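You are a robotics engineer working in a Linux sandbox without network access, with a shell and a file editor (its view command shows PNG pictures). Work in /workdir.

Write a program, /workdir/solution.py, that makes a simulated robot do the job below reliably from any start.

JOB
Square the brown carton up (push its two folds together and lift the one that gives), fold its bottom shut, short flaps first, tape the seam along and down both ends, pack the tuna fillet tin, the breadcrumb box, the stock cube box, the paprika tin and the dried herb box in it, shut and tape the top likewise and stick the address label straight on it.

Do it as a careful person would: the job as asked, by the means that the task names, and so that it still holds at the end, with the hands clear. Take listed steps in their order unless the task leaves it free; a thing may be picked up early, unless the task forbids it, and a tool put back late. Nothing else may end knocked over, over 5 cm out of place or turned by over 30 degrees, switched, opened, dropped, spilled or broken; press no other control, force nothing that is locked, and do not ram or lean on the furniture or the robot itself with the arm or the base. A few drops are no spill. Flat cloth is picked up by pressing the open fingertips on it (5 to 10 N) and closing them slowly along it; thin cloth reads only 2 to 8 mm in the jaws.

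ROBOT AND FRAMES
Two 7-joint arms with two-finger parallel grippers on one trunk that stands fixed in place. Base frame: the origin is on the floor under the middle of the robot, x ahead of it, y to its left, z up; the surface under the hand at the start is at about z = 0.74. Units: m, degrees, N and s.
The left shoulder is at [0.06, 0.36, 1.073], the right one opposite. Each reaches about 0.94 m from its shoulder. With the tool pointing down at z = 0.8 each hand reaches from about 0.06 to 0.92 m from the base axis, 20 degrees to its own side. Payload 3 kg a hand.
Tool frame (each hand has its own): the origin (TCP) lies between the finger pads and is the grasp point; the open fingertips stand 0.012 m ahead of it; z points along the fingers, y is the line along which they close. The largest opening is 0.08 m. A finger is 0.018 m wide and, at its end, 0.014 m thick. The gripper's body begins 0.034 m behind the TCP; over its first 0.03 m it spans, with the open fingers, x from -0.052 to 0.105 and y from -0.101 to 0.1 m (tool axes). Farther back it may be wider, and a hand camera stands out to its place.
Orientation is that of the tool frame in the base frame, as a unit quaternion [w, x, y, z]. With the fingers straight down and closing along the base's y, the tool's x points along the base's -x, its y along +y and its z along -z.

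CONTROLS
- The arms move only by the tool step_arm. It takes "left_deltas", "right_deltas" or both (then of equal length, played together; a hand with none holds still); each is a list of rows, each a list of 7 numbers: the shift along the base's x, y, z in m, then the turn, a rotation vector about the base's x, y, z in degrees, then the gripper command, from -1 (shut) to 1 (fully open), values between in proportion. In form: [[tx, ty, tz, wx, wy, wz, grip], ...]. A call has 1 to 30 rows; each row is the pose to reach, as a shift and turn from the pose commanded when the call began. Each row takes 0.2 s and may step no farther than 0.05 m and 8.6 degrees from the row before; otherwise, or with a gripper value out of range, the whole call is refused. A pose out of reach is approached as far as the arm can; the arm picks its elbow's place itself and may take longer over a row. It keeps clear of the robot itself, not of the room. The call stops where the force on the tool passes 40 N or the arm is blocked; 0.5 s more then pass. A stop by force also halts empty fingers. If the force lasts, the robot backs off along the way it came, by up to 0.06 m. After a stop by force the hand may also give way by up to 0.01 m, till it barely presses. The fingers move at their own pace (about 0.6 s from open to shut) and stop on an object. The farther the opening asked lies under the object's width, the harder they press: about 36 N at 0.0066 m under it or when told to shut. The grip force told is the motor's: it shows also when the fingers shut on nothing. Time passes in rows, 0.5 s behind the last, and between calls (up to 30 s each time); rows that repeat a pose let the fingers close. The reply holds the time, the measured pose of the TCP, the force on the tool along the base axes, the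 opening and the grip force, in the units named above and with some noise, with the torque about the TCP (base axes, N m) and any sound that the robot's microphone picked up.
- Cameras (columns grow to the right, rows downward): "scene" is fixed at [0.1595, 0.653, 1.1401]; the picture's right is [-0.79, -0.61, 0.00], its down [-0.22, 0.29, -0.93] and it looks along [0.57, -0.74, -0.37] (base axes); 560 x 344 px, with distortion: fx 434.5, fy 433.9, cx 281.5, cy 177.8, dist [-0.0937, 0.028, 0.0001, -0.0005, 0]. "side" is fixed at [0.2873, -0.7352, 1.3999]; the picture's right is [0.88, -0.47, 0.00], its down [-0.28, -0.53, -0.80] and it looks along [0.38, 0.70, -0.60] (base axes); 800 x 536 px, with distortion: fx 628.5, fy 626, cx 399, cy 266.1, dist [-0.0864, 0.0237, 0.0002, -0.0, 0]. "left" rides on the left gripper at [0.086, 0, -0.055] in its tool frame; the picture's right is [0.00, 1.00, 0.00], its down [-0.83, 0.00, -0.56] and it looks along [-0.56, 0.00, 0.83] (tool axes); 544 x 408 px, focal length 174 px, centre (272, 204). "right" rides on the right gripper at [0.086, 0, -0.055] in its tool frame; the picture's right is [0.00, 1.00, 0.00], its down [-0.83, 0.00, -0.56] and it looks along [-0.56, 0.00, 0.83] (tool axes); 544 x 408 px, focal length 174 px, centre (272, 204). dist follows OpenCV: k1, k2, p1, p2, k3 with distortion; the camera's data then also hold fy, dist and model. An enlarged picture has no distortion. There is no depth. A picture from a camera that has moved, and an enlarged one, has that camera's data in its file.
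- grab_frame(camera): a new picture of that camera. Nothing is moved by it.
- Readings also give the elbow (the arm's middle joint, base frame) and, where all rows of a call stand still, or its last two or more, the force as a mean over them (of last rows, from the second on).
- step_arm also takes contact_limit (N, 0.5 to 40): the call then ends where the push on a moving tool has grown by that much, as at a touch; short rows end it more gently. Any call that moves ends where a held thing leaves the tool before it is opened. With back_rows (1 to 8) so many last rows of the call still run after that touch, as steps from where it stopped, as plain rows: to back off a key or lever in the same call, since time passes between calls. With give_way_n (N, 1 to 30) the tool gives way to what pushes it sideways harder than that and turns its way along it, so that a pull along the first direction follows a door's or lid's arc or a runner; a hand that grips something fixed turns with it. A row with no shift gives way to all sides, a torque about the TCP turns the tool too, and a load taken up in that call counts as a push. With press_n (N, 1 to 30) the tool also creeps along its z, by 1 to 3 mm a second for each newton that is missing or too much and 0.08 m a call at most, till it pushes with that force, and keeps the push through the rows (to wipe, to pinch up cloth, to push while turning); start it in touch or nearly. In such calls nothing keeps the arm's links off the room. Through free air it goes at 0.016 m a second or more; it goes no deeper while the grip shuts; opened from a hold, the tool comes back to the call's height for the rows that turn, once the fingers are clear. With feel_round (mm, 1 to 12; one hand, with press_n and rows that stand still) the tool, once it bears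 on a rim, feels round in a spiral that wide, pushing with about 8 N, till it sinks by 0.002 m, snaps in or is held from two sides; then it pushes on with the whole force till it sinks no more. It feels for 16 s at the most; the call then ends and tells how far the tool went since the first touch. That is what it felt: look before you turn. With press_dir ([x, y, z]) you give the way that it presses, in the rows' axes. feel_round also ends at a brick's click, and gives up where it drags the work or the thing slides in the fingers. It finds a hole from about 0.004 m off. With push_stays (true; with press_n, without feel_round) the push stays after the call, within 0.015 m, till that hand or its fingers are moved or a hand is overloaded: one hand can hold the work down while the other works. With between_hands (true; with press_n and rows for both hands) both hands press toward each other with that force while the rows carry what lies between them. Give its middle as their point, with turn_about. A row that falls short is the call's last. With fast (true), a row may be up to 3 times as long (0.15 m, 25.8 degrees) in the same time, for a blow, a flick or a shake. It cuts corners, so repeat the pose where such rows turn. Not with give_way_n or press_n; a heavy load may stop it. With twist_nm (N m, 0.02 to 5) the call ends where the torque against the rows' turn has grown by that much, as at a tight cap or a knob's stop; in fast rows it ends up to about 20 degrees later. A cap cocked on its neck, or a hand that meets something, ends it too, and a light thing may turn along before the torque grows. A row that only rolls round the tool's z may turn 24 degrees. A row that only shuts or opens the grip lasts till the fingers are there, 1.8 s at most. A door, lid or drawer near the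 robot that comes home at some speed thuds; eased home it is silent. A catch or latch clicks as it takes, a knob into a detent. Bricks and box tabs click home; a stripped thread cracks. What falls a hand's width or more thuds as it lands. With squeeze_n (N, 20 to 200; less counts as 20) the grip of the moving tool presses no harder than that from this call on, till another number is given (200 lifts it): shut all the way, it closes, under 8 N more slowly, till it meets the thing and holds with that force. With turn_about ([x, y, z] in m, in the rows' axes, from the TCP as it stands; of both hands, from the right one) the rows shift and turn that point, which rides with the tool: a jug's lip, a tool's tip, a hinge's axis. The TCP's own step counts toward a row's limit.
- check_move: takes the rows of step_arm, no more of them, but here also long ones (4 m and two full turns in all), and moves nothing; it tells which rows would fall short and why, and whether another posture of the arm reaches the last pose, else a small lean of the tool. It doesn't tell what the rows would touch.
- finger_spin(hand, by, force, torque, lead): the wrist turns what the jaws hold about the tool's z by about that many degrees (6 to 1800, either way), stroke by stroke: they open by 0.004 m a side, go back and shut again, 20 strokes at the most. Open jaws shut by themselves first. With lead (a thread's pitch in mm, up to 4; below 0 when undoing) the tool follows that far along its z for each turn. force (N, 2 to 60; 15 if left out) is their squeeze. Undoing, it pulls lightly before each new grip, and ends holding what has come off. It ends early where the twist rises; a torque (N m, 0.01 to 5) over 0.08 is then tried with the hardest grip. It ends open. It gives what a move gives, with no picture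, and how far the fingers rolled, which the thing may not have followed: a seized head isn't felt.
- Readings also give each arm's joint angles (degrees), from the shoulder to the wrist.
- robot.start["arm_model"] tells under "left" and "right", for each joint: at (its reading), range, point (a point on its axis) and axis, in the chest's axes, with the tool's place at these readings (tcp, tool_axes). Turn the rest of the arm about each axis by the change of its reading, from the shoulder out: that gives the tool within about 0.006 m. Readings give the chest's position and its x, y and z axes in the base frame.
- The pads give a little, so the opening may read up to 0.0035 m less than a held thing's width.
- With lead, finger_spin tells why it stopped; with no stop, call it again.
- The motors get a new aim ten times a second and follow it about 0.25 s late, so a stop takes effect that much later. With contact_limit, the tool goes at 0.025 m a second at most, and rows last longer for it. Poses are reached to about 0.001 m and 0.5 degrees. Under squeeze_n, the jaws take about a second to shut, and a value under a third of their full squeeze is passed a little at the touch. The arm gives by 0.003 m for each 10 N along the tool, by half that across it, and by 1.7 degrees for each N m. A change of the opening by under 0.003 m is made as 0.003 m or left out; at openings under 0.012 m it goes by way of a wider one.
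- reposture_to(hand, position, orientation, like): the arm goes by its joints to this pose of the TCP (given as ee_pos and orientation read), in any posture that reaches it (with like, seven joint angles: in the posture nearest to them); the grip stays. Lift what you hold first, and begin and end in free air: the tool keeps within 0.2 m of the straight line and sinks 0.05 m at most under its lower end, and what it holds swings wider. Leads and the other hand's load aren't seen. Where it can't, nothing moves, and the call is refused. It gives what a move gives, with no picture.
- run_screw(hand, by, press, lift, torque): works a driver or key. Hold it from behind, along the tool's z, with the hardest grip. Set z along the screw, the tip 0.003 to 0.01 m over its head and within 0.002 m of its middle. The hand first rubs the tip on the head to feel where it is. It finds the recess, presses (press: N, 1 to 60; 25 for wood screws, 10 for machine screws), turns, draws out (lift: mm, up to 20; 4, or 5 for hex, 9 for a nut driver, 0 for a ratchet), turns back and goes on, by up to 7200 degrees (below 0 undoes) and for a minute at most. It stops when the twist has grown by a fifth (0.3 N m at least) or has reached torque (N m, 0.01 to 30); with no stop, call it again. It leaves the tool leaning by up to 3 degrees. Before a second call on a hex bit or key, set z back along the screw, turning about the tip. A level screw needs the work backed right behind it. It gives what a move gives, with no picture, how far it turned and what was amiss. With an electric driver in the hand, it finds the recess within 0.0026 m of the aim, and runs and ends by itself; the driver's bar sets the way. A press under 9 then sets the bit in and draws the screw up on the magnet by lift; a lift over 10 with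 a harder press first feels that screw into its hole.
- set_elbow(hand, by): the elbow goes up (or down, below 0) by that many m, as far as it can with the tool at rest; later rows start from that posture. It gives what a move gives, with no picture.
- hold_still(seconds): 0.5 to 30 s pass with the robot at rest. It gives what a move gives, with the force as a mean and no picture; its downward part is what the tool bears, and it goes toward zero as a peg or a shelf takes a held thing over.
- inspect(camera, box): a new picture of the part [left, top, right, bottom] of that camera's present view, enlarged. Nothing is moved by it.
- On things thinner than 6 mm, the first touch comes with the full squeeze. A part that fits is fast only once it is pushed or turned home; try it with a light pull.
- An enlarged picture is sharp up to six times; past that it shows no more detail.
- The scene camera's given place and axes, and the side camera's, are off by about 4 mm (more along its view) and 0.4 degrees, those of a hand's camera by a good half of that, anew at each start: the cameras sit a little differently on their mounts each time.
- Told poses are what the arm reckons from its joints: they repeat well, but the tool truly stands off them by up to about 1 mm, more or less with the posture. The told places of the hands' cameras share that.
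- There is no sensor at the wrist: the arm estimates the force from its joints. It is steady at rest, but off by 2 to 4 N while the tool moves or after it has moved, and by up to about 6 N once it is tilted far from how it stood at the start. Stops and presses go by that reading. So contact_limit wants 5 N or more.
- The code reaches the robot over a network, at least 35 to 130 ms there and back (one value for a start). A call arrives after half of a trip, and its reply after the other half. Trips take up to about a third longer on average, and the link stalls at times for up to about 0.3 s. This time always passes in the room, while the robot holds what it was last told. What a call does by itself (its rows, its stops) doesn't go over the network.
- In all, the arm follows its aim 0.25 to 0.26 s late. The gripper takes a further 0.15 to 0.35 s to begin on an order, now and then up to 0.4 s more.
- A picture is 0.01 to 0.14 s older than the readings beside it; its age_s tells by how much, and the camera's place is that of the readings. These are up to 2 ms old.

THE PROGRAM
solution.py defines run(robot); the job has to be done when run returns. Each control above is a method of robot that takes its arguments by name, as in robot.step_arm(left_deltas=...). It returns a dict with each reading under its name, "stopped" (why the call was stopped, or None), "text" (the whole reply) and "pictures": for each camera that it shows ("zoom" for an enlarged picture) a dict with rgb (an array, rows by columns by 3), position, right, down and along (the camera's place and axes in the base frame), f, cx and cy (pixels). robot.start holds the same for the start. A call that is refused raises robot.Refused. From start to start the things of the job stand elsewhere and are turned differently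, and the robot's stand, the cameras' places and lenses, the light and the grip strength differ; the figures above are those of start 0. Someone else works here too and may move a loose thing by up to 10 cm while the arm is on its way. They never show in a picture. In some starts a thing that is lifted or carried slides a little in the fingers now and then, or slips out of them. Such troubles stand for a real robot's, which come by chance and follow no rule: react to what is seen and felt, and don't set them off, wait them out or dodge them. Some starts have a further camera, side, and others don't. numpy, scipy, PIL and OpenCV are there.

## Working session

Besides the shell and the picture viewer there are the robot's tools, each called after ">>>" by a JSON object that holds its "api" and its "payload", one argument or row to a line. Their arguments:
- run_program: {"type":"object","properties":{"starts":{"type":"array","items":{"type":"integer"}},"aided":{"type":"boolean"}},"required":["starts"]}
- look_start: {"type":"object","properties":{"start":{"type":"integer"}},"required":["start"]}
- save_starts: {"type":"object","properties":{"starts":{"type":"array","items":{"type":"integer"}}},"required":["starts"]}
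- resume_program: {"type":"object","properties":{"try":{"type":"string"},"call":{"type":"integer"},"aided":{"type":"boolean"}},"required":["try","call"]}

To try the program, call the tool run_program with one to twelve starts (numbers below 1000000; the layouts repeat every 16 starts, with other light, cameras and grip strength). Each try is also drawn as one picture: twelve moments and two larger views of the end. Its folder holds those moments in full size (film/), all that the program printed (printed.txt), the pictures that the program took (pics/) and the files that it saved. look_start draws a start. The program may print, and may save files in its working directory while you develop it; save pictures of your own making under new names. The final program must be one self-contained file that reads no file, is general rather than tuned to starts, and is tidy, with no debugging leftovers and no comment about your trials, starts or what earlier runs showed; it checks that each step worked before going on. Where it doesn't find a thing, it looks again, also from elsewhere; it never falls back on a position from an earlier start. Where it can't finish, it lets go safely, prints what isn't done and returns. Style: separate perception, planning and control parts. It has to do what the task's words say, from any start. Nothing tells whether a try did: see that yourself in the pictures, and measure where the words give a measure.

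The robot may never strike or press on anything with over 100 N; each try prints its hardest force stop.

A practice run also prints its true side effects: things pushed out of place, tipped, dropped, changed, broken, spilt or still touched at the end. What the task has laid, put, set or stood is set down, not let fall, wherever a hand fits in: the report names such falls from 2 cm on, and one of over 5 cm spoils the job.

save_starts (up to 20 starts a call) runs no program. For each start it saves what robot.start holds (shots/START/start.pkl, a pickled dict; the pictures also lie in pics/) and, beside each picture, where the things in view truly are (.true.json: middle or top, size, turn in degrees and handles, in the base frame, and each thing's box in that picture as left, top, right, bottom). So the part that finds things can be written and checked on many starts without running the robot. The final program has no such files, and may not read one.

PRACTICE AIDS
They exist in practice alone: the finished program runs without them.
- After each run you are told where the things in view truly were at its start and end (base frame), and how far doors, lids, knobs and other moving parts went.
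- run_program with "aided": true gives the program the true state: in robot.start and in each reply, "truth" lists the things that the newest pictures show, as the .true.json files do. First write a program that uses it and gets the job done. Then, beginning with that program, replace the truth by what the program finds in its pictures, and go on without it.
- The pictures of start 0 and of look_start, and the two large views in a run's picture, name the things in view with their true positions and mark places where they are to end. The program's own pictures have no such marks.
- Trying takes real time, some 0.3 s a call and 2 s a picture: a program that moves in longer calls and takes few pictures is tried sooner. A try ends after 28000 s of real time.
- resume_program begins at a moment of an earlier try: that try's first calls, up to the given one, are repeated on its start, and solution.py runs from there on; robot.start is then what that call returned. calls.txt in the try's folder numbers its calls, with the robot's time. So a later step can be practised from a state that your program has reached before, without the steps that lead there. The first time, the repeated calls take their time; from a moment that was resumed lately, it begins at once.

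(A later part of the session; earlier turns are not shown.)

```bash
cd /workdir && cat src/c_planning.py src/d_control.py
```

```text
# =============================================================================
# Planning
# =============================================================================

Pose = namedtuple("Pose", "point frame opening", defaults=(None, None, None))   # None: as it was
Transfer = namedtuple("Transfer", "room hand grasp release")

TIP, FINGER = 0.012, 0.009          # the fingertips stand this far ahead, and to either side
OPEN, SHUT = 0.08, 0.0
CRUISE = 1.05                       # height at which a hand clears everything
CARRY = 0.90                        # and at which goods pass over the spread flaps
SHOULDERS = {hand: np.array([0.06, 0.36 * SIDE[hand], 1.073]) for hand in HANDS}
END = LENGTH / 2 + BOARD            # from the carton's middle to the outside of an end wall
FLAT_SKEW = 2
FLAT_HALF = (LENGTH + WIDTH) / 2


def shifted(pose, shift):
    return pose._replace(point=pose.point + shift)


def tip_at(point, frame, edge, opening=None):
    """The pose that puts one edge of the fingertips (+1: the camera's) on a point."""
    return Pose(point - frame @ [FINGER * edge, 0, TIP], frame, opening)


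def attitude(hand, frame):
    """A tool frame as a lean (rotation vector) and a yaw that lies within the wrist's range."""
    axis = np.cross(-Z, frame[:, 2])
    lean = axis / (np.linalg.norm(axis) + 1e-12) * np.arctan2(np.linalg.norm(axis), -frame[2, 2])
    camera = Rotation.from_rotvec(-lean).apply(np.array(frame[:, 0]))
    middle = -50 * SIDE[hand]
    return np.r_[np.degrees(lean), wrap(yaw_of(-camera) - middle) + middle]


def frame_of(lean_and_yaw):
    return Rotation.from_rotvec(np.radians(lean_and_yaw[:3])).as_matrix() @ down(lean_and_yaw[3])


def spare_reach(hand, pose):
    """How much farther the arm could stretch at this pose; below 0 it is out of reach."""
    wrist = pose.point - 0.2104 * pose.frame[:, 2] - SHOULDERS[hand]
    outward_yaw = -SIDE[hand] * attitude(hand, pose.frame)[3]
    if pose.frame[2, 2] < -0.5 and not -SIDE[hand] * yaw_of(wrist) - 145 < outward_yaw < 220:
        return -1.0
    return 0.714 - np.hypot(np.hypot(*wrist[:2]) - 0.088, wrist[2])


def hand_points(pose):
    """Points on the fingers, body, camera and wrist."""
    parts = [grid([-FINGER, 0, FINGER], side * (pose.opening / 2 + np.linspace(0, thickness, 3)), z)
             for side in (-1, 1) for z, thickness in ((TIP, 0.014), (0, 0.017), (-0.012, 0.021), (-0.024, 0.026))]
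    for z in (-0.034, -0.06, -0.09):
        parts += [grid([-0.035, 0, 0.035], np.linspace(-0.102, 0.102, 11), z), grid([-0.052], [-0.045, 0, 0.045], z),
                  grid([0.055, 0.08, 0.108], [-0.025, 0, 0.025], min(z, -0.048))]
    parts += [grid([-0.05, 0, 0.05], [-0.05, 0, 0.05], z) for z in (-0.13, -0.18)]
    return pose.point + np.concatenate([part.reshape(-1, 3) for part in parts]) @ pose.frame.T


def clearance(points, obstacles):
    return min(obstacle.distance(points).min() for obstacle in obstacles)


def solid_points(box, count=7):
    shares = np.linspace(-0.5, 0.5, count)
    return box.centre + (grid(shares, shares, 0).reshape(-1, 3) * box.size) @ rotation(Z, box.yaw).T


def gun_boxes(gun):
    turn = rotation(Z, gun.yaw)
    rolls = [Box(gun.hub - Z * 0.022, gun.yaw + 30 * k, (2 * ROLL * cos(15), ROLL * 0.55, 0.056)) for k in range(6)]
    return rolls + [Box(gun.hub + turn @ HANDLE_FROM_HUB, gun.yaw, (0.13, 0.02, 0.03))]


def label_boxes(label):
    feeder = at_height(label.centre + heading(label.yaw) * 0.024, TABLE + FEEDER[2] / 2)
    return [Box(feeder, label.yaw, FEEDER), replace(label, size=(*LABEL, 0.012))]


def carton_boxes(carton):
    """The open carton with its long flaps spread flat and its short flaps upright."""
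    return [Box(carton.centre + Z * FLAP / 2, carton.yaw, (2 * END, WIDTH + 2 * BOARD, DEPTH + FLAP)),
            Box(carton.lid, carton.yaw, (LENGTH, WIDTH + 2 * FLAP + 2 * BOARD, 0.02))]


def parked(hand):
    return Pose(np.array([0.64, 0.62 * SIDE[hand], CRUISE + 0.03]), down(-40 * SIDE[hand]))


def above(x, y):
    """A pose that looks down on the bench ahead of this point."""
    return Pose(np.array([x, y, CRUISE]), down(), OPEN)


def beside(hand, spot):
    """A pose that looks at the carton from the hand's own side."""
    return Pose(at_height(spot + Y * SIDE[hand] * 0.17, 1.11), leaning(Y * SIDE[hand], 20), OPEN)


def work_spot(mat):
    """Where the carton is folded: on the mat, as far as the left arm reaches."""
    return np.array([mat[0] - 0.062, max(mat[1] - 0.015, -0.315), MAT])


# ---- squaring up ----------------------------------------------------------------------------------

class Squaring:
    """Poses of the two hands that push the folds of the flat carton together and raise the right one."""

    def __init__(self, flat):
        self.flat, self.along = flat, flat.along
        self.left_fold = at_height(flat.centre, MAT) - flat.along * FLAT_HALF
        right_fold = self.left_fold + flat.along * 2 * FLAT_HALF
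        self.pivot = right_fold + Z * 0.0088 - self.rising(FLAT_SKEW) * WIDTH   # the groove is 8.8 mm up
        for self.slide in np.arange(0.125, 0.03, -0.005):
            self.reach = min(spare_reach("left", self.left(angle, 0.004)) for angle in range(24, 85, 6))
            if self.reach > 0.004:
                break

    def rising(self, angle):
        return self.along * cos(angle) + Z * sin(angle)

    def slid(self, angle):
        """The left hand pushes the carton on as it rises, to get room for leaning its camera down."""
        return self.along * self.slide * np.clip((cos(20) - cos(angle)) / (cos(20) - cos(84)), 0, 1)

    def left(self, angle, push):
        tilt = np.interp(angle, (50, 84), (7, 26))
        height = np.interp(angle, (16, 24), (0.0025, 0.0045)) + 2 * FINGER * sin(tilt)
        point = self.left_fold + self.slid(angle) + self.along * push + Z * height
        return tip_at(point, leaning(-self.along, tilt), -1, 0.04)

    def right(self, angle, push, press=0.0):
        frame = tool_frame(-Z * cos(20) - self.along * sin(20), -self.along)
        point = self.pivot + self.slid(angle) + self.rising(angle) * (WIDTH - press) - self.along * push
        return tip_at(point, frame, 1, 0.04)

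    def both(self, angle, push, press=0.0):
        return {"left": self.left(angle, push), "right": self.right(angle, push, press)}

    def result(self, skew):
        centre = self.left_fold + self.slid(84) + self.along * (LENGTH + WIDTH * cos(skew)) / 2
        return replace(self.flat, x=centre[0], y=centre[1], skew=skew)


def plan_squaring(mat, obstacles):
    """Where the flat carton should lie, so that both hands have room and reach."""
    def merit(flat):
        path = Squaring(flat)
        poses = [*path.both(FLAT_SKEW, -0.013).values(), *(path.left(angle, 0) for angle in (66, 72, 84))]
        sheet = Box(flat.centre + Z * 0.006, flat.yaw, (2 * FLAT_HALF, DEPTH + 2 * FLAP, 0))
        points = np.concatenate([solid_points(sheet, 15), *map(hand_points, poses)])
        return min(clearance(points, obstacles), 0.012) + 3 * min(path.reach, 0.004) + 0.02 * path.slide \
            - 0.03 * abs(flat.x - mat[0] + 0.055) - 0.02 * abs(flat.y - mat[1])

    return max((Carton(mat[0] + dx, mat[1] + dy, -90, FLAT_SKEW, lying=True)
                for dx in (-0.085, -0.07, -0.055, -0.04) for dy in np.arange(-0.05, 0.051, 0.005)), key=merit)


def upper_hinge(carton):
    """The middle of the hinge of the upper flap that faces the robot, on the lying carton."""
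    return carton.centre + carton.slant * WIDTH / 2 + carton.axis * DEPTH / 2 + Z * BOARD / 2


def pinch(carton, hinge, pitch):
    """The fingers on that flap's tip, pointing at its hinge and this far from straight down."""
    frame = tool_frame(-carton.axis * sin(pitch) - Z * cos(pitch), carton.along)
    return Pose(hinge - frame[:, 2] * 0.063, frame)


def standing_up(carton):
    """Poses that tip the lying carton up over its far lower edge and draw it in while lifting it."""
    edge = at_height(carton.centre - carton.axis * (DEPTH / 2 + FLAP), MAT)
    poses = []
    for angle in range(10, 91, 10):
        lift = np.interp(angle, (0, 20, 90), (0, 0.012, 0.045))
        hinge = edge + rotation(-carton.along, angle) @ (upper_hinge(carton) - edge) + carton.axis * 0.2 * angle / 90
        poses.append(pinch(carton, hinge + Z * lift, min(60, 90 - angle)))
    return poses


# ---- flaps ----------------------------------------------------------------------------------------

def spreading(carton, hand, angle, radius, gap=0.0):
    """Fingers on the inner face of the hand's long flap, which stands this far outward."""
    tilt = 28 if hand == "left" else 20
    hinge, direction, normal = carton.flap(hand, -angle)
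    point = hinge + direction * radius - normal * (BOARD / 2 + gap)
    return tip_at(point, leaning(carton.wall(hand)[1], tilt), 1 if angle < 90 - tilt else -1, 0.05)


def folding_short(carton, name, angle):
    """Shut fingers on the tip of a short flap; they bear down on it, as a push would slide the carton."""
    hinge, direction, normal = carton.flap(name, angle)
    inward = -carton.wall(name)[1]
    closing = unit(inward + carton.along * np.sign(inward @ carton.along))
    point = hinge + direction * np.interp(angle, (90, 100), (FLAP, 0.054)) + normal * BOARD / 2 + carton.slant * 0.02
    point += inward * np.interp(angle, (90, 100), (0, 0.014)) + Z * (TIP - np.interp(angle, (15, 35), (0.0025, 0)))
    return Pose(point, tool_frame(-Z, -carton.across + closing * (carton.across @ closing)), SHUT)


def holding_short(carton):
    """The open right hand on both short flaps, between their tips and clear of the left flap."""
    tips = [hinge + direction * FLAP for hinge, direction, _ in
            (carton.flap(name, carton.fold(name)) for name in ("near", "far"))]
    point = at_height(np.mean(tips, axis=0) - carton.slant * 0.04, carton.lid[2] + TIP - 0.0025)
    return Pose(point, down(carton.yaw + 90), OPEN)


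def folding_long(carton, hand, angle, offset=0.0):
    """Fingers on the outer face of the hand's long flap."""
    hinge, direction, normal = carton.flap(hand, angle)
    gap = BOARD / 2 + max(0, 2 * FINGER * sin(angle - 45))
    return tip_at(hinge + direction * 0.06 + normal * gap + carton.along * offset,
                  leaning(carton.wall(hand)[1], 45), -1, 0.06)


def on_lid(carton, along, across, height, turn=0):
    """The left fingertips on the shut flaps; turned by 45 degrees, they straddle the seam."""
    point = carton.lid + carton.along * along + carton.across * across + Z * height
    return tip_at(point, rotation(Z, turn) @ leaning(carton.across, 45), 1, 0.06)


# ---- tape gun -------------------------------------------------------------------------------------

def gun_grasp(gun):
    return Pose(gun.hub + rotation(Z, gun.yaw) @ GRIP_FROM_HUB, down(gun.yaw), 0.05)


def gun_swing(carton):
    """Where the gun has room to swing between lying level and hanging."""
    return np.array([0.6, carton.y - 0.17, carton.lid[2] + 0.21])


def rolling(carton, along, height, lean):
    """The gun hanging over the seam, its roller here from the lid's middle, its head leaning ahead."""
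    ahead = carton.along * sin(lean) - Z * cos(lean)
    gun = np.column_stack([ahead, np.cross(-carton.across, ahead), -carton.across])
    return Pose(carton.lid + carton.along * along + Z * height - gun @ ROLLER_FROM_GRIP, gun @ down())


# ---- turning over ---------------------------------------------------------------------------------

def clamping(point, yaw, roll, gap):
    """Both hands on the long walls at either side of a point, rolled about the line between them."""
    across = heading(yaw + 90)
    poses = {}
    for hand in HANDS:
        outward = across * SIDE[hand]
        frame = rotation(across, roll) @ tool_frame(-Z * cos(65) - outward * sin(65), Z)
        poses[hand] = tip_at(point + outward * (WIDTH / 2 + BOARD + gap), frame, 1, 0.06)
    return poses


# ---- packing --------------------------------------------------------------------------------------

# Where each thing goes: its middle along and across the carton, its turn, and the height of its underside.
STOWAGE = dict(zip(GOODS, ((0.054, 0, 0, 0), (-0.053, 0, 0, 0), (0, -0.051, 0, 0),
                           (0, -0.010, 90, 0.032), (0, 0.051, 0, 0))))


def stowed(name, carton):
    along, across, turn, height = STOWAGE[name]
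    size = GOODS[name]
    middle = carton.centre + carton.along * along + carton.across * across
    return Box(at_height(middle, MAT + 2 * BOARD + height + size[2] / 2), carton.yaw + turn, size)


def carried(grasp, box, goal):
    """Where a grasp ends up when its box is taken to the goal."""
    turn = rotation(Z, goal.yaw - box.yaw)
    return Pose(goal.centre + turn @ (grasp.point - box.centre), turn @ grasp.frame, grasp.opening)


def grasps_of(box, leans, offsets):
    for quarter, lean, offset in product(range(4), leans, offsets):
        yaw, width = box.yaw + 90 * quarter, box.size[1 - quarter % 2]
        if width < OPEN - 0.01 and abs(offset) < box.size[quarter % 2] / 2 - 0.012:
            point = at_height(box.centre + heading(yaw) * offset, box.top - 0.001 - 0.003 * abs(sin(lean)))
            yield Pose(point, rotation(heading(yaw + 90), lean) @ down(yaw), width + 0.014)


def room_for(hand, pose, obstacles):
    """The least clearance of a hand that comes in along its fingers; below 0 it does not fit or reach."""
    back = -pose.frame[:, 2]
    reach = min(spare_reach(hand, shifted(pose, shift)) for shift in (0, back * 0.06, at_height([0, 0], 0.9 - pose.point[2])))
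    if reach < 0:
        return reach
    points = hand_points(pose)
    return min(clearance(points + back * np.arange(0, 0.1, 0.015)[:, None, None], obstacles),
               points[:, 2].min() - MAT, 0.012)


def releases_in(carton, name, grasp, box):
    """Upright poses that let the thing go over its place, as deep as the hand fits between the flaps."""
    for half_turn in (0, 180):
        goal = stowed(name, carton)
        pose = carried(grasp, box, replace(goal, yaw=goal.yaw + half_turn))
        pose = pose._replace(point=at_height(pose.point, max(pose.point[2] + 0.001, carton.lid[2] - 0.032)))
        if np.abs((hand_points(pose) - carton.centre) @ carton.along).max() < LENGTH / 2 - 0.003:
            yield pose


def best_of(plans):
    """The plan that leaves the most room, if any leaves some."""
    return max((plan for plan in plans if plan.room > 0), key=lambda plan: plan.room, default=None)


def packings(name, box, carton, obstacles):
    """Ways to take a thing straight into the carton."""
    for hand, grasp in product(HANDS, grasps_of(box, (0,), (0, 0.006, -0.006, 0.012))):
        for release in releases_in(carton, name, grasp, box):
            if spare_reach(hand, shifted(release, Z * 0.14)) > 0:
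                off_centre = np.linalg.norm((grasp.point - box.centre)[:2])
                yield Transfer(room_for(hand, grasp, obstacles) - 0.1 * off_centre, hand, grasp, release)


def ranked(poses, obstacles):
    """Those of these poses that a hand can take, roomy and upright ones first."""
    rated = [(room_for(hand, pose, obstacles) - 0.02 * (1 + pose.frame[2, 2]), hand, pose)
             for pose in poses for hand in HANDS]
    return sorted((entry for entry in rated if entry[0] > 0), key=lambda entry: -entry[0])


def relays(name, box, carton, obstacles):
    """Ways to set a thing down on a free spot from where it can be packed."""
    grasps = ranked(grasps_of(box, (0, 18, -18, 35, -35), (0, 0.012, -0.012)), obstacles)[:12]
    spots = [replace(box, centre=at_height([x, y], box.centre[2]), yaw=yaw) for yaw in (0, 90)
             for x in np.arange(0.565, 0.8, 0.03) for y in carton.y + np.arange(0.2, 0.5, 0.03)]
    spots = sorted(spots, key=lambda spot: -min(clearance(solid_points(spot, 3), obstacles), 0.06))
    for spot in spots[:40] if grasps else ():
        onward = best_of(packings(name, spot, carton, obstacles))
        if onward and clearance(solid_points(spot), obstacles) > 0.012:
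            for (room, hand, grasp), half_turn in product(grasps, (0, 180)):
                release = carried(grasp, box, replace(spot, yaw=spot.yaw + half_turn))
                yield Transfer(min(room, onward.room, room_for(hand, release, obstacles)), hand, grasp, release)


def presses_on(box):
    leans = [np.zeros(3)] + [heading(direction) * tilt for direction in range(0, 360, 45) for tilt in (12, 24, 36)]
    for lean, yaw in product(leans, range(0, 360, 30)):
        frame = frame_of([*lean, yaw])
        lowest = [*-np.sign(frame[2, :2].round(2)) * (FINGER, 0.012), TIP]
        yield Pose(at_height(box.centre, box.top) - frame @ lowest, frame, SHUT)


def drags(box, obstacles):
    """Ways to slide a thing, under the fingertips, to where it can be grasped."""
    presses = ranked(presses_on(box), obstacles)[:12]
    least = min(clearance(solid_points(box), obstacles) - 0.002, 0.006)
    for distance, direction in product((0.025, 0.05, 0.08), range(0, 360, 30)) if presses else ():
        path = np.outer(np.linspace(0.25, 1, 4), heading(direction) * distance)
        goal = replace(box, centre=box.centre + path[-1])
        if goal.centre[0] > 0.54 and clearance(solid_points(box) + path[:, None], obstacles) > least:
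            for onward, _, _ in ranked(grasps_of(goal, (0, 18, -18), (0,)), obstacles)[:1]:
                for room, hand, press in presses:
                    rooms = [room, onward] + [room_for(hand, shifted(press, shift), obstacles) for shift in path[1::2]]
                    yield Transfer(min(rooms), hand, press, shifted(press, path[-1]))


def plan_packing(name, box, carton, obstacles):
    """The next move for a thing, as its kind and its poses: the most direct one that leaves fair room."""
    fallback = (None, None)
    for kind, plans in (("pack", packings(name, box, carton, obstacles)), ("relay", relays(name, box, carton, obstacles)),
                        ("drag", drags(box, obstacles))):
        plan = best_of(plans)
        if plan and plan.room > 0.004:
            return kind, plan
        if plan and (fallback[1] is None or plan.room > fallback[1].room):
            fallback = kind, plan
    return fallback


# ---- label ----------------------------------------------------------------------------------------

def label_frame(yaw, pitch):
    """One finger over the label and one under it, pointing along it and down by the pitch."""
    return tool_frame(heading(yaw) * cos(pitch) - Z * sin(pitch), heading(yaw + 90))


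def label_grasp(label):
    frame = label_frame(label.yaw, 32)
    tips = label.centre - heading(label.yaw) * (LABEL[0] / 2 - 0.014) + Z * 0.007
    return Pose(tips - frame[:, 2] * TIP, frame, 0.025)


def label_place(carton):
    return carton.lid + carton.across * 0.033


def laying_label(carton):
    """Poses that set the label's free end down and roll the rest on after it."""
    return [Pose(label_place(carton) + carton.along * along + Z * height, label_frame(carton.yaw, 45))
            for along, height in ((-0.012, 0.1), (-0.012, 0.09), (-0.016, 0.08), (-0.03, 0.065),
                                  (-0.042, 0.045), (-0.05, 0.034))]


# =============================================================================
# Control
# =============================================================================

BRISK = 0.04                                        # metres a row, through free air
EASY_POSTURE = [0, 18, -25, 98, 8, 67, -58]         # joint angles of a parked arm


class Stalled(Exception):
    """A step did not go as it should."""


def expect(condition, complaint):
    if not condition:
        raise Stalled(complaint)


class Arms:
    """Takes the hands through poses and keeps their latest readings."""

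    def __init__(self, robot):
        self.robot, self.reading, self.heard = robot, robot.start, ""
        self.aim = {hand: self.pose(hand) for hand in HANDS}
        self.adrift = set()         # hands whose commanded pose is only roughly known

    def pose(self, hand):
        frame = Rotation.from_quat(np.roll(self.reading[f"{hand}_orientation"], -1)).as_matrix()
        return Pose(np.array(self.reading[f"{hand}_ee_pos"]), frame, self.reading[f"{hand}_opening"])

    def force(self, hand):
        return np.array(self.reading[f"{hand}_wrist_force"])

    def move(self, hand, *poses, **options):
        return self.move_both(*({hand: pose} for pose in poses), **options)

    def shift(self, hand, *shifts, **options):
        return self.move(hand, *(shifted(self.aim[hand], shift) for shift in shifts), **options)

    def grip(self, hand, opening):
        self.move(hand, Pose(opening=opening), rest=4, step=0.01)
        return self.pose(hand).opening

    def move_both(self, *stages, step=BRISK, turn=7.5, rest=0, **options):
        """Go through stages of poses by hand; tells whether a touch that was asked for ended the move."""
        rows = self.rows(stages, step, turn)
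        rows += rows[-1:] * rest
        self.heard = ""
        while rows:
            count = next((i for i, row in enumerate(rows[:30]) for hand, pose in row.items()
                          if np.linalg.norm(turn_between(self.aim[hand].frame, pose.frame)) > 160), 30)
            if self.play(rows[:count], options):
                return True
            rows = rows[count:]
        if step >= BRISK and not options:
            for hand in self.adrift & set(stages[0]):
                self.take_measured(hand)
                self.adrift.remove(hand)
        return False

    def rows(self, stages, step, turn):
        now, rows = {hand: self.aim[hand] for hand in stages[0]}, []
        for stage in stages:
            goal = {hand: Pose(*(old if new is None else new for old, new in zip(now[hand], stage[hand]))) for hand in now}
            spans = {hand: np.array([np.r_[pose.point, attitude(hand, pose.frame)] for pose in (now[hand], goal[hand])])
                     for hand in now}
            count = int(max(max(np.linalg.norm(change[:3]) / step, (np.linalg.norm(change[3:6]) + abs(change[6])) / turn)
                            for change in (end - start for start, end in spans.values())) + 0.999) or 1
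            for index in range(1, count + 1):
                between = {hand: start + (end - start) * index / count for hand, (start, end) in spans.items()}
                rows.append({hand: Pose(values[:3], frame_of(values[3:]), goal[hand].opening)
                             for hand, values in between.items()})
            now = goal
        return rows

    def play(self, rows, options):
        deltas = {f"{hand}_deltas": [[*map(float, row[hand].point - self.aim[hand].point),
                                      *map(float, turn_between(self.aim[hand].frame, row[hand].frame)),
                                      float(np.clip(2 * row[hand].opening / OPEN - 1, -1, 1))] for row in rows]
                  for hand in rows[0]}
        try:
            self.reading = self.robot.step_arm(**deltas, **options)
        except self.robot.Refused as refusal:
            raise Stalled(f"a move was refused: {refusal}")
        text, stopped = self.reading["text"], self.reading["stopped"]
        self.heard += "".join(line for line in text.splitlines() if line.startswith("heard"))
        self.aim.update(rows[-1])
        short = "out of reach" in text and any(
            np.linalg.norm(self.pose(hand).point - self.aim[hand].point) > 0.004 for hand in rows[0])
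        if stopped or short or "press_n" in options:
            for hand in rows[0]:
                self.take_measured(hand)
        if stopped or "out of reach" in text or "press_n" in options:
            self.adrift.update(rows[0])
        expect(not short, "a pose was out of reach")
        expect(not stopped or "contact_limit" in options, stopped)
        return bool(stopped)

    def park(self, hand):
        """Take a hand out of the way, and its arm back to an easy posture if the shoulder has swung round."""
        self.travel({hand: parked(hand)})
        joints = self.reading[f"{hand}_joint angles"]
        if joints[1] < 0 or max(abs(joints[0]), abs(joints[2]), abs(joints[4])) > 75:
            point, frame, _ = self.aim[hand]
            self.reading = self.robot.reposture_to(
                hand=hand, position=point.tolist(), orientation=np.roll(Rotation.from_matrix(frame).as_quat(), 1).tolist(),
                like=EASY_POSTURE)
            self.take_measured(hand)

    def take_measured(self, hand):
        self.aim[hand] = self.pose(hand)._replace(opening=self.aim[hand].opening)

    def travel(self, goals, height=CRUISE):
        """Up to a height that clears what stands about, across, and down to these poses by hand."""
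        def rising(hand):
            point = self.aim[hand].point
            return Pose(at_height(point, max(point[2], height)))

        self.move_both({hand: rising(hand) for hand in goals},
                       {hand: goal._replace(point=at_height(goal.point, max(goal.point[2], height)))
                        for hand, goal in goals.items()}, goals)


class Eyes:
    """Takes pictures with the cameras on the hands."""
    FINGER_ROW = 0.6        # share of the picture's height that lies above the fingers

    def __init__(self, arms):
        self.arms = arms
        self.mounts = {hand: np.zeros(6) for hand in HANDS}
        self.gains, self.first = {}, {}

    def wide(self, hand):
        picture = self.arms.robot.grab_frame(camera=hand)["pictures"][hand]
        if hand not in self.gains:
            self.gains[hand] = white_balance(picture)
        view = View(picture, self.gains[hand], self.mounts[hand])
        self.first.setdefault(hand, (view, self.arms.pose(hand)))
        return view

    def zoom(self, hand, points):
        """An enlarged picture that takes these points in."""
        if hand not in self.first:
            self.wide(hand)
        (view, then), now = self.first[hand], self.arms.pose(hand)
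        pixels = view.pixels(then.point + (points - now.point) @ now.frame @ then.frame.T)
        full = np.array(view.shape[::-1])
        low, high = np.clip([pixels.min(axis=0) - 6, pixels.max(axis=0) + 6], 0, full)
        size = full * np.clip(np.max((high - low) / full), 1 / 5, 1)
        corner = (low + high - size) / 2
        corner[1] = min(corner[1], max(high[1], self.FINGER_ROW * full[1]) - size[1])
        corner = np.clip(corner, 0, full - size)
        box = [int(round(value)) for value in (*corner, *(corner + size))]
        return View(self.arms.robot.inspect(camera=hand, box=box)["pictures"]["zoom"], self.gains[hand], self.mounts[hand])
```

```bash
cd /workdir && cat src/e_job.py; cat dev/tail.py; cat build.py; cat dev/pr.sh
```

```text
# =============================================================================
# The job
# =============================================================================

class Job:
    """The steps of the job. Each begins with a look, so that it can be tried again."""

    def __init__(self, robot):
        self.arms = Arms(robot)
        self.eyes = Eyes(self.arms)
        self.mat = self.carton = self.gun = self.label = self.clutter = None
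        self.goods = {}

    def steps(self):
        return [("look the bench over", self.survey),
                ("square the carton up", self.square_up),
                ("stand the carton on end", self.stand_up),
                ("fold the bottom's short flaps", self.fold_short_flaps),
                ("shut and tape the bottom", self.seal),
                ("turn the carton over", self.turn_over),
                ("spread the top's long flaps", self.open_top),
                *((f"pack the {name}", partial(self.pack, name)) for name in GOODS),
                ("fold the top's short flaps", self.fold_short_flaps),
                ("shut and tape the top", self.seal),
                ("stick the label on", self.stick_label)]

    # ---- looking --------------------------------------------------------------------------------

    def survey(self):
        for y in (-0.3, -0.5, -0.15):
            self.arms.travel({"left": above(0.6, y + 0.45), "right": above(0.6, y)})
            views = [self.eyes.wide(hand) for hand in HANDS]
            self.mat = find_mat(views[1])
            if self.mat is not None:
                break
        expect(self.mat is not None, "the mat is not to be seen")
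        self.arms.travel({hand: beside(hand, work_spot(self.mat)) for hand in HANDS})
        views += [self.eyes.zoom(hand, mat_box(self.mat).corners()) for hand in HANDS]
        self.eyes.mounts, self.mat = calibrate_mounts(views, HANDS * 2, self.mat)
        self.look_for_gun()
        self.look_at_goods()

    def search(self, hand, places, reach, find):
        """Look at the bench round each place in turn, until the thing is found."""
        for x, y in places:
            self.arms.travel({hand: above(min(x - 0.04, 0.68), y)})
            found = find(self.eyes.zoom(hand, Box(np.array([x, y, TABLE + 0.04]), 0, (*reach, 0.08)).corners()))
            if found is not None:
                return found
        return None

    def look_for_gun(self):
        places = [(0.7, self.mat[1] - offset) for offset in (0.33, 0.42, 0.22)]
        self.gun = self.search("right", places, (0.42, 0.3), find_gun)
        expect(self.gun, "the tape gun is not to be seen")

    def look_at_goods(self, wanted=None):
        """Note where the goods, the label and the clutter are; look further until the wanted thing shows."""
        def note(view):
            found = {name: find_good(view, name) for name in self.goods}
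            self.goods.update({name: box for name, box in found.items() if box})
            found["label"] = find_label(view, LABEL_HEIGHT)
            self.label = found["label"] or self.label
            if self.label and not self.clutter:
                self.clutter = Clutter(view, [*filter(None, self.goods.values()), *label_boxes(self.label), mat_box(self.mat)])
            return found[wanted or "label"]

        if not self.label:
            self.goods = dict.fromkeys(GOODS)
        places = [(x, self.mat[1] + offset) for x, offset in ((0.73, 0.35), (0.66, 0.28), (0.73, 0.48), (0.6, 0.45))]
        expect(self.search("left", places, (0.44, 0.44), note), f"the {wanted or 'label'} is not to be seen")

    def obstacles(self, but=None):
        goods = [box for name, box in self.goods.items() if box and name != but]
        return [self.clutter, *gun_boxes(self.gun), *label_boxes(self.label), *goods]

    def locate(self, guess, hands=HANDS, skew_spread=3, fold_spread=15):
        """Find the carton, which has about this shape, from beside it."""
        self.arms.move_both({hand: beside(hand, guess.centre) for hand in hands})
        views = [self.eyes.zoom(hand, carton_strokes(guess)[:, 0]) for hand in hands]
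        self.carton, support = fit_carton(views, guess, skew_spread, fold_spread)
        if "left" in hands:
            self.arms.shift("left", Y * 0.1)
        return self.carton

    def locate_flat(self):
        self.arms.travel({"right": above(0.62, self.mat[1])})
        views = [self.eyes.zoom("right", replace(mat_box(self.mat), size=(0.42, 0.5, 0)).corners())]
        guess = place_carton(views, Carton(*self.mat[:2], -90, FLAT_SKEW, lying=True), self.mat, 60)
        self.carton, support = fit_carton(views, guess, 0.1, 0.1)
        expect(support > 0.5, "the flat carton is not to be seen")
        return self.carton

    # ---- squaring up ----------------------------------------------------------------------------

    def square_up(self):
        goal = plan_squaring(self.mat, self.obstacles())
        for _ in range(5):
            flat = self.locate_flat()
            if np.linalg.norm(flat.centre - goal.centre) < 0.007 and abs(flat.yaw - goal.yaw) < 2.5:
                break
            self.slide_flat(flat, goal)
        else:
            raise Stalled("the flat carton does not slide into place")
        arms, path = self.arms, Squaring(flat)
        apart = path.both(FLAT_SKEW, -0.013)
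        arms.travel({hand: shifted(pose, Z * 0.012) for hand, pose in apart.items()})
        arms.move_both(apart, path.both(FLAT_SKEW, 0.016), step=0.004, rest=2)
        arms.move_both(*(path.both(angle, 0.016) for angle in (4, 6, 8, 10, 13, 16, 20)), step=0.003)
        expect(-arms.force("left") @ flat.along > 12, "the fold does not rise")
        arms.move_both(*(path.both(angle, np.interp(angle, (66, 72), (0.004, 0.002)), np.interp(angle, (66, 84), (0, 0.005)))
                         for angle in range(24, 85, 6)), step=0.01, rest=1)
        arms.shift("left", Z * 0.003 - flat.along * 0.012, Z * 0.1 - flat.along * 0.05)
        arms.travel({"left": beside("left", flat.centre + Y * 0.1)})
        # Card springs back, so the folds are bent well past square.
        arms.move("right", *(path.right(angle, 0, np.interp(angle, (100, 125), (0.005, 0.007)))
                             for angle in (*range(90, 130, 6), 134)), step=0.015, rest=1)
        arms.move("right", *(path.right(angle, 0, np.interp(angle, (100, 125), (-0.003, 0.005)))
                             for angle in range(128, 73, -6)), step=0.015, rest=1)
        arms.shift("right", flat.along * 0.03 + Z * 0.05, flat.along * 0.03 + Z * 0.15)
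        expect(self.locate(path.result(76), skew_spread=8).skew > 62, "the carton does not stay open")

    def slide_flat(self, flat, goal):
        arms = self.arms
        arms.travel({"right": Pose(at_height(flat.centre, MAT + 0.028), down(flat.yaw + 90), OPEN)})
        arms.move("right", Pose(), press_n=6, rest=8)
        point = at_height(goal.centre, arms.aim["right"].point[2])
        arms.move("right", Pose(point, down(goal.yaw + 90 + 0.06 * (goal.yaw - flat.yaw))), press_n=6, step=0.01, turn=2)
        arms.shift("right", Z * 0.1)

    def stand_up(self):
        arms, lying, spot = self.arms, self.carton, work_spot(self.mat)
        grasp = pinch(lying, upper_hinge(lying), 60)
        back, under = -grasp.frame[:, 2], np.cross(grasp.frame[:, 2], lying.along)
        arms.travel({"left": beside("left", spot + Y * 0.15),
                     "right": shifted(grasp, back * 0.08 + Z * 0.06)._replace(opening=OPEN)})
        arms.move("right", shifted(grasp, under * 0.015 + back * 0.05), shifted(grasp, under * 0.015))
        arms.move("right", shifted(grasp, under * 0.01)._replace(opening=0.03), grasp._replace(opening=SHUT), step=0.003, rest=3)
        expect(arms.pose("right").opening > 0.0015, "the fingers miss the flap")
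        arms.move("right", *standing_up(lying))
        standing = Pose(spot - Y * (WIDTH + BOARD) / 2 + Z * (DEPTH + 2 * FLAP - TIP), down(6))
        arms.move("right", shifted(standing, Z * 0.027), rest=1)
        arms.move("right", standing, step=0.004, contact_limit=12)
        arms.grip("right", 0.04)
        arms.shift("right", Z * 0.07)
        arms.park("right")
        self.locate(Carton(*spot[:2], 6, lying.skew, on_flaps=True))

    # ---- flaps ----------------------------------------------------------------------------------

    def spread_long_flaps(self, angle):
        """Bend both long flaps outward, so that a hand has room between them."""
        def fingers(angle, radius, gap=0.0):
            return {hand: spreading(self.carton, hand, angle, radius, gap) for hand in HANDS}

        inside = fingers(0, 0.058, 0.012)
        self.arms.move_both({hand: shifted(pose, Z * 0.055) for hand, pose in inside.items()}, inside)
        self.arms.move_both(*(fingers(bend, np.interp(bend, (60, 70), (0.058, 0.05))) for bend in (*range(0, angle, 10), angle)),
                            step=0.008, rest=1)
        sprung = 0.55 * (angle - 8)
        self.arms.move_both(*(fingers(bend, 0.055) for bend in np.arange(angle - 10, sprung - 20, -10)), step=0.015)
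        self.arms.move_both({hand: shifted(self.arms.aim[hand], Z * 0.08 + Y * SIDE[hand] * 0.02) for hand in HANDS})
        self.locate(self.carton.with_folds(left=-sprung, right=-sprung))

    def open_top(self):
        self.spread_long_flaps(165)
        expect(max(self.carton.fold(hand) for hand in HANDS) < -70, "the long flaps do not stay spread")

    def fold_short_flaps(self):
        self.locate(self.carton)
        if max(self.carton.fold(hand) for hand in HANDS) > -25:
            self.spread_long_flaps(80)
        for name in ("near", "far"):
            carton, start = self.carton, self.carton.fold(name)
            tips = [folding_short(carton, name, angle)
                    for angle in (start, *(a for a in (5, 10, 15, 22, *range(30, 121, 10), 125) if a > start + 2))]
            self.arms.move("right", shifted(tips[0], Z * 0.04), shifted(tips[0], Z * 0.008), rest=2)
            self.arms.move("right", *tips, step=0.006, rest=1)
            self.arms.move("right", *(folding_short(carton, name, angle) for angle in range(120, 49, -10)), step=0.012)
            self.arms.shift("right", Z * 0.09)
            self.locate(replace(carton.with_folds(**{name: 62}), skew=max(carton.skew, 86)))
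            expect(self.carton.fold(name) > 48, f"the {name} flap does not stay folded")

    def fold_long_flap(self, hand, offset=0.0):
        carton, start = self.carton, self.carton.fold(hand)
        outward = carton.wall(hand)[1]
        behind = folding_long(carton, hand, start - 21, offset)
        self.arms.move(hand, shifted(behind, Z * 0.12 + outward * 0.06), shifted(behind, outward * 0.05), behind)
        self.arms.move(hand, *(folding_long(carton, hand, angle, offset) for angle in np.arange(90, start - 15, -10)[::-1]),
                       step=0.009, rest=1)

    def shut_long_flaps(self):
        """Fold the long flaps over the short ones; the left hand ends holding both down at the near end."""
        arms, carton = self.arms, self.carton
        hold = holding_short(carton)
        arms.move("right", shifted(hold, Z * 0.1), shifted(hold, Z * 0.045))
        arms.move("right", hold, step=0.008, rest=1)
        self.fold_long_flap("left")
        arms.shift("right", Z * 0.12, Z * 0.12 - carton.across * 0.15)
        self.fold_long_flap("right", 0.05)
        arms.move("right", folding_long(carton, "right", 96, 0.05), step=0.004)
        arms.move("left", on_lid(carton, -0.04, 0.027, 0.002), on_lid(carton, -0.06, 0.02, 0.002, 20),
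                  on_lid(carton, -0.07, 0, 0.002, 45), step=0.01, turn=4)
        arms.move("left", on_lid(carton, -0.07, 0, -0.006, 45), step=0.004, rest=1)
        arms.shift("right", Z * 0.08 - carton.across * 0.08)
        self.locate(replace(carton, flaps=(90,) * 4), ["right"], fold_spread=3)

    # ---- taping ---------------------------------------------------------------------------------

    def seal(self):
        self.shut_long_flaps()
        rest = self.take_gun()
        self.lay_tape()
        self.put_gun_back(rest)
        self.arms.shift("left", (Z + Y) * 0.05, Z * 0.12 + Y * 0.12)
        carton = self.locate(self.carton)
        expect(min(carton.fold(hand) for hand in HANDS) > 70, "the flaps do not stay shut")

    def take_gun(self):
        """Gives the pose in which the gun lay."""
        arms = self.arms
        self.look_for_gun()
        for _ in range(4):
            seen, grasp = self.gun, gun_grasp(self.gun)
            arms.travel({"right": shifted(grasp, Z * 0.15 - heading(seen.yaw) * 0.01)})
            self.gun = find_gun(self.eyes.zoom("right", Box(seen.hub - heading(seen.yaw) * 0.05, seen.yaw, (0.24, 0.2, 0)).corners()))
            if self.gun is None:
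                self.look_for_gun()
            elif np.linalg.norm(self.gun.hub - seen.hub) < 0.01:
                grasp = gun_grasp(self.gun)
                arms.move("right", shifted(grasp, Z * 0.045))
                if not arms.move("right", grasp, step=0.004, contact_limit=10) and 0.016 < arms.grip("right", SHUT) < 0.027:
                    arms.shift("right", Z * 0.25)
                    return grasp
                arms.grip("right", grasp.opening)
        raise Stalled("the tape gun cannot be grasped")

    def put_gun_back(self, rest):
        arms = self.arms
        arms.move("right", Pose(gun_swing(self.carton), rest.frame), Pose(rest.point + Z * 0.2), Pose(rest.point + Z * 0.02))
        arms.move("right", Pose(rest.point), step=0.004, contact_limit=12)
        arms.grip("right", rest.opening)
        arms.shift("right", Z * 0.25)

    def roll(self, *places, step=0.005):
        """Take the roller through these places; tells whether tape came off the roll."""
        self.arms.move("right", *(rolling(self.carton, *place) for place in places), step=step, turn=4)
        return "rip" in self.arms.heard

    def start_strip(self, place, inward, depth):
        """Ease the roller against the card until it lays tape; gives a place just deeper than that."""
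        for travelled in np.arange(0, depth, 0.002):
            if self.roll(np.add(place, np.multiply(inward, travelled))):
                return np.add(place, np.multiply(inward, travelled + 0.001))
        raise Stalled("the tape does not take")

    def roll_along_top(self, place, until, lean):
        """Roll toward the robot, bearing down more wherever the roll falls silent."""
        silent, count = 0.0, int((place[0] - until) / 0.012) + 1
        stride = np.array([until - place[0], 0, lean - place[2]]) / count
        for _ in range(count):
            place = place + stride
            silent = 0.0 if self.roll(place, step=0.007) else silent - stride[0]
            if silent > 0.03:
                place, silent = self.start_strip(place, (0, -1, 0), 0.008), 0.0
        return place

    def lay_tape(self):
        """Up the far wall, along the seam, down the near wall, and cut."""
< truncated lines 272-285 >
...self.roll_along_top(place, -0.04, 50)
        _, height, _ = self.roll_along_top(place, 0.004 - END, 50)
        self.roll((0.004 - END, height + 0.009, 50), (-END - 0.02, height + 0.009, 50),
                  (-END - 0.029, 0.004, 50), (-END - 0.029, -0.018, 50))
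        along, _, _ = self.start_strip((-END - 0.021, -0.018, 50), (1, 0, 0), 0.024)
        self.roll((along, -0.012, 50), (along, -0.043, 50))
        for lean in range(46, 25, -4):
            self.roll((along, -0.043, lean))
            if "snap" in arms.heard:
                break
        cut = "snap" in arms.heard
        self.roll((along - 0.045, -0.043, lean), step=0.01)
        arms.shift("right", Z * 0.12 - carton.across * 0.17)
        expect(cut, "the tape does not part on the blade")

    # ---- turning over ---------------------------------------------------------------------------

    def turn_over(self):
        carton, spot = self.carton, work_spot(self.mat)
        on_end = spot + X * 0.01 + Z * (END - BOARD / 2)
        self.turn_quarter(carton.centre - carton.along * 0.03, carton.yaw, -50, on_end + Z * 0.03)
        upright = Carton(*spot[:2], 0, 180 - carton.skew)
        self.turn_quarter(on_end + [-0.024, 0, 0.04], 0, -80, upright.centre + [0.04, 0, 0.0255])
        self.locate(upright)

    def turn_quarter(self, start, yaw, roll, goal):
        """Clamp the long walls at one point, tip the carton away from the robot, and set that point down at the goal."""
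        def raised(poses, height):
            return {hand: shifted(pose, Z * height) for hand, pose in poses.items()}

        arms, squeeze, lift = self.arms, -0.004, MAT + 0.195
        arms.move_both(raised(clamping(start, yaw, roll, 0.045), 0.08), clamping(start, yaw, roll, 0.016))
        arms.move_both(clamping(start, yaw, roll, squeeze), step=0.005, rest=1)
        expect((arms.force("left") - arms.force("right"))[1] > 6, "the hands do not meet the carton")
        arms.move_both(*(clamping(at_height(start + (goal - start) * share, lift), yaw * (1 - share), roll + 90 * share, squeeze)
                         for share in np.linspace(0, 1, 7)), clamping(goal + Z * 0.01, 0, roll + 90, squeeze), step=0.02, turn=5)
        arms.move_both(clamping(goal, 0, roll + 90, squeeze), clamping(goal, 0, roll + 90, 0.012), step=0.004)
        arms.move_both(raised(clamping(goal, 0, roll + 90, 0.047), 0.08))

    # ---- packing --------------------------------------------------------------------------------

    def pack(self, name):
        for _ in range(8):
            self.arms.park("right")
            self.look_at_goods(name)
            obstacles = self.obstacles(but=name) + carton_boxes(self.carton)
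            kind, plan = plan_packing(name, self.goods[name], self.carton, obstacles)
            expect(plan, "no hand can get at it")
            plan = self.close_in(name, plan)
            if plan and kind == "drag":
                self.drag(plan)
            elif plan and self.pick(name, plan):
                self.put(plan, kind == "pack")
                if kind == "pack":
                    del self.goods[name]
                    return
        raise Stalled("it cannot be grasped")

    def close_in(self, name, plan):
        """Hover over a thing and correct the plan by a close look; gives None if the thing has moved."""
        box = self.goods[name]
        if plan.hand == "right":
            self.arms.park("left")
        self.arms.travel({plan.hand: shifted(plan.grasp, -plan.grasp.frame[:, 2] * 0.11)}, CARRY + 0.06)
        seen = find_good(self.eyes.zoom(plan.hand, replace(box, size=tuple(np.add(box.size, (0.04, 0.04, 0)))).corners()), name)
        if seen is None or np.linalg.norm(seen.centre - box.centre) > 0.008:
            return None
        return plan._replace(grasp=carried(plan.grasp, box, replace(seen, yaw=box.yaw + wrap(seen.yaw - box.yaw, 180))))

    def drag(self, plan):
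        arms, (_, hand, press, release) = self.arms, plan
        arms.move(hand, shifted(press, -press.frame[:, 2] * 0.03), shifted(press, Z * 0.004))
        arms.move(hand, Pose(), press_n=5, press_dir=[0, 0, -1], rest=6)
        arms.move(hand, Pose(at_height(release.point, arms.aim[hand].point[2])), press_n=5, press_dir=[0, 0, -1], step=0.008)
        arms.shift(hand, Z * 0.01, Z * 0.01 - press.frame[:, 2] * 0.1)

    def pick(self, name, plan):
        arms, (_, hand, grasp, _) = self.arms, plan
        back, width = -grasp.frame[:, 2], grasp.opening - 0.014
        arms.move(hand, shifted(grasp, back * 0.025))
        held = not arms.move(hand, grasp, step=0.004, contact_limit=10) and abs(arms.grip(hand, SHUT) - width) < 0.006
        if not held:
            arms.grip(hand, grasp.opening)
        arms.move(hand, Pose(grasp.point + Z * 0.01), Pose(grasp.point + Z * 0.01 + back * 0.07), step=0.02)
        return held

    def put(self, plan, inside):
        arms, (_, hand, _, release) = self.arms, plan
        over = Pose(at_height(release.point, CARRY), release.frame)
        entry = shifted(over, self.carton.across * 0.16) if inside else over
        arms.travel({hand: entry}, CARRY)
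        arms.move(hand, over, Pose(release.point + Z * 0.015))
        arms.move(hand, Pose(release.point), step=0.004, contact_limit=10)
        arms.grip(hand, release.opening - 0.004)
        arms.move(hand, Pose(release.point - release.frame[:, 2] * 0.11))

    # ---- label ----------------------------------------------------------------------------------

    def stick_label(self):
        arms = self.arms
        self.look_at_goods()
        grasp, ahead = label_grasp(self.label), heading(self.label.yaw)
        arms.travel({"left": shifted(grasp, Z * 0.06 - ahead * 0.08)})
        arms.move("left", shifted(grasp, -ahead * 0.04))
        arms.move("left", grasp, step=0.008, rest=1)
        arms.grip("left", SHUT)
        arms.shift("left", Z * 0.01 - ahead * 0.02, Z * 0.04 - ahead * 0.05, Z * 0.1 - ahead * 0.1, step=0.006)
        carton = self.locate(self.carton, ["right"], fold_spread=1)
        arms.park("right")
        path = laying_label(carton)
        arms.travel({"left": shifted(path[0], Z * 0.04 - carton.along * 0.018)}, carton.lid[2] + 0.15)
        arms.move("left", *path, step=0.005)
        arms.grip("left", 0.012)
        arms.shift("left", -carton.along * 0.03, step=0.003)
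        arms.shift("left", Z * 0.05 - carton.along * 0.06, step=0.01)
        arms.park("left")
        for along in (0.04, 0, -0.04):
            dab = Pose(label_place(carton) + carton.along * along + Z * TIP, down(carton.yaw), 0.03)
            arms.travel({"right": shifted(dab, Z * 0.01)}, carton.lid[2] + 0.03)
            arms.move("right", shifted(dab, -Z * 0.003), step=0.004, rest=1)
        arms.travel({"right": above(carton.x, carton.y)})
        label = find_label(self.eyes.zoom("right", carton_strokes(carton)[:, 0]), carton.lid[2])
        expect(label and abs(label.yaw - carton.yaw) < 6, "the label does not lie straight on the carton")

    # ---- when a step stalls ---------------------------------------------------------------------

    def let_go(self):
        for hand in HANDS:
            self.arms.shift(hand, Z * 0.02)
        self.arms.travel({hand: parked(hand) for hand in HANDS})


def run(robot):
    job = Job(robot)
    steps = job.steps()
    for index, (title, step) in enumerate(steps):
        try:
            step()
        except Stalled as trouble:
            print(f"Could not {title}: {trouble}.")
            job.let_go()
            print("Not done: " + "; ".join(title for title, _ in steps[index:]) + ".")
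            return
    job.arms.travel({hand: parked(hand) for hand in HANDS})
    print("The carton is packed, taped and labelled.")

# ------------------------------ dev tail ------------------------------
import pickle, time as _time
np.set_printoptions(precision=3, suppress=True, linewidth=200)
DATA = []; TRUTH = {}; CALLS = [0]
class Spy:
    def __init__(s, r): s.r = r; s.start = r.start; s.Refused = r.Refused
    def __getattr__(s, n):
        def f(**k):
            CALLS[0] += 1
            out = getattr(s.r, n)(**k)
            if n in ('inspect', 'grab_frame'):
                TRUTH.clear(); TRUTH.update({t['name']: t for t in out.get('truth', [])})
                s.pic = next(iter(out['pictures'].values()))
            elif n in ('step_arm', 'reposture_to', 'set_elbow'):
                import traceback
                who = [f.name for f in traceback.extract_stack() if hasattr(Job, f.name)]
                H = [h for h in HANDS if h + '_deltas' in k or k.get('hand') == h]
                o = ' '.join(f"{h[0].upper()} p{np.array(out[h+'_ee_pos'])} F{np.round(out[h+'_wrist_force']).astype(int)} o{out[h+'_opening']*1000:.0f} q{','.join(str(round(q)) for q in out[h+'_joint angles'])}" for h in H)
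                ex = [l[:150] for l in out['text'].splitlines() if l.startswith('heard') or 'out of reach' in l or 'itself' in l]
                print(f"  [{CALLS[0]}] {who[-1] if who else ''} {o}", *ex, (out['stopped'] or '')[:90])
            return out
        return f
def true_carton(T, guess):
    F = {k.split()[2] + ' ' + k.split()[3]: t for k, t in T.items() if k.startswith('brown carton') and k.endswith('flap')}
    if 'brown carton' not in T: return None
    C = T['brown carton']; f = np.array(C['centre'])
    sk = T['brown carton right wall']['now'] if 'brown carton right wall' in T else (180 - T['brown carton back wall']['now'] if 'brown carton back wall' in T else None)
    if sk is None: return None
    u = heading(C['yaw'])
    if C['tilt'] < 30:
        m = f + u * WIDTH / 2 * cos(sk)
        return Carton(m[0], m[1], C['yaw'], sk, lying=True)
    on_flaps = f[2] > 0.83; end = 'bottom' if on_flaps else 'top'
    piv = {k.split()[0]: np.array(t['pivot']) for k, t in F.items()}
    for k, t in F.items():
        if k.endswith(end): piv[k.split()[0]] = np.array(t['pivot'])
    piv['front'] = f
    if 'brown carton back wall' in T: piv['back'] = np.array(T['brown carton back wall']['centre'])
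    m = (piv['front'] + piv['back']) / 2 if 'back' in piv else (piv['left'] + piv['right']) / 2
    yaw = wrap(C['yaw'], 180)
    s = (piv['front'] - m) * [1, 1, 0]; s = unit(s) * np.sign(s[1])
    sk = sk if (heading(yaw) @ s > 0) == (sk < 90) else 180 - sk
    folds = list(guess.flaps)
    for k, t in F.items():
        if k.endswith(end):
            d = np.array(t['pivot']) - m
            name = ('left' if d[1] > 0 else 'right') if k.split()[0] in ('front', 'back') else ('far' if d[0] > 0 else 'near')
            folds[WALLS.index(name)] = t['now']
    return Carton(m[0], m[1], yaw, sk, on_flaps=on_flaps, flaps=tuple(folds))
def show(c):
    return 'None' if c is None else f"({c.x:.4f},{c.y:.4f}) yaw {c.yaw:.1f} skew {c.skew:.1f} flaps {np.round(c.flaps).astype(int)}"
def dev_run(robot, first=0, last=99, oracle=False, save=True, setup=None):
    spy = Spy(robot); job = Job(spy); pics = []
    for name in ('wide', 'zoom'):
        def wrapit(orig):
            def f(hand, *a):
                v = orig(hand, *a); import traceback
                who = [f.name for f in traceback.extract_stack() if hasattr(Job, f.name)]
                pics.append(dict(TRUTH))
                if save: DATA.append(dict(call=CALLS[0], who=who, hand=hand, picture=v.picture, truth=dict(TRUTH), mount=job.eyes.mounts[hand], gains=job.eyes.gains[hand], pose=tuple(job.arms.pose(hand)), mat=job.mat))
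                return v
            return f
        setattr(job.eyes, name, wrapit(getattr(job.eyes, name)))
    def spy_locate(orig):
        def f(*a, **k):
            pics.clear(); n = len(DATA); guess = a[0] if a else Carton(0, 0, 0)
            try: c = orig(*a, **k)
            except Stalled as e:
                if not oracle: raise
                print('   locate stalled', e); c = None
            T = {}
            for t in pics: T.update(t)
            t = true_carton(T, guess) if T else None
            if T and t is None or (T and not t.lying and sum(k.endswith('flap') for k in T) < 4 and oracle):
                spy.grab_frame(camera='scene'); T.update(TRUTH); t = true_carton(T, guess)
            print(f'   LOCATE [{CALLS[0]}] seen', show(c), '| true', show(t))
            for d in DATA[n:]: d['guess'] = guess.__dict__; d['true'] = t and t.__dict__; d['group'] = n
            if oracle and t: job.carton = c = t
            return c
        return f
    job.locate = spy_locate(job.locate); job.locate_flat = spy_locate(job.locate_flat)
    if setup: setup(job)
    t0 = _time.time()
    try:
        if 'experiment' in globals(): experiment(job)
        steps = job.steps()
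        for i, (title, step) in list(enumerate(steps))[first:last + 1]:
            print(f'== {i} {title} [{CALLS[0]}] t={job.arms.reading["t"]} real {_time.time()-t0:.0f}')
            pickle.dump(dict(mat=job.mat, mounts=job.eyes.mounts, gains=job.eyes.gains, carton=job.carton and job.carton.__dict__, gun=job.gun and tuple(job.gun), goods=list(job.goods)), open(f'state{i}.pkl', 'wb'))
            if not attempt(job, title, step): break
        else:
            if first < 99: job.arms.travel({hand: parked(hand) for hand in HANDS}); print('FINISHED', CALLS[0])
    finally:
        if save: pickle.dump(DATA, open('data.pkl', 'wb'))
def resumed(path, park=False):
    def setup(job):
        S = pickle.load(open(path, 'rb')); job.mat = S['mat']; job.eyes.mounts = S['mounts']; job.eyes.gains = S['gains']
        job.carton = S['carton'] and Carton(**S['carton']); job.gun = Gun(*S['gun'])
        for h in HANDS:
            if job.arms.reading[h + '_grasp_force'] > 3: job.arms.aim[h] = job.arms.aim[h]._replace(opening=0.0)
        look = job.look_at_goods
        def first_look(wanted=None):
            fresh = not job.label; look(wanted)
            if fresh: job.goods = {n: b for n, b in job.goods.items() if n in S['goods']}
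        job.look_at_goods = first_look
        if park:
            for h in HANDS: job.arms.park(h)
    return setup
def attempt(job, title, step):
    try: step(); return True
    except Stalled as e:
        print('STALLED', title, e); return False
"""python build.py            -> final solution.py
   python build.py 'args'     -> with the dev tail, calling dev_run(robot, args)"""
import glob,sys
s=''.join(open(f).read() for f in sorted(glob.glob('/workdir/src/*.py')))
if len(sys.argv)>1: s+=open('/workdir/dev/tail.py').read()+f'\ndef run(robot): dev_run(robot, {sys.argv[1]})\n'
if len(sys.argv)>2: s+='\ndef experiment(job):\n    arms=job.arms\n'+''.join('    '+l for l in open(sys.argv[2]))
compile(s,'solution.py','exec'); open('/workdir/solution.py','w').write(s); print(len(s.splitlines()),'lines')
#!/bin/bash
# pr.sh run from to [width] : compact log lines
awk -v a=$2 -v b=$3 '{ if (match($0,/\[[0-9]+\]/)) n=substr($0,RSTART+1,RLENGTH-2)+0; if (n>=a && n<=b) print }' /workdir/runs/$1*/printed.txt | sed -E 's/ +/ /g; s/\[ /[/g; s/([^0-9])0\./\1./g' | cut -c1-${4:-200}
```

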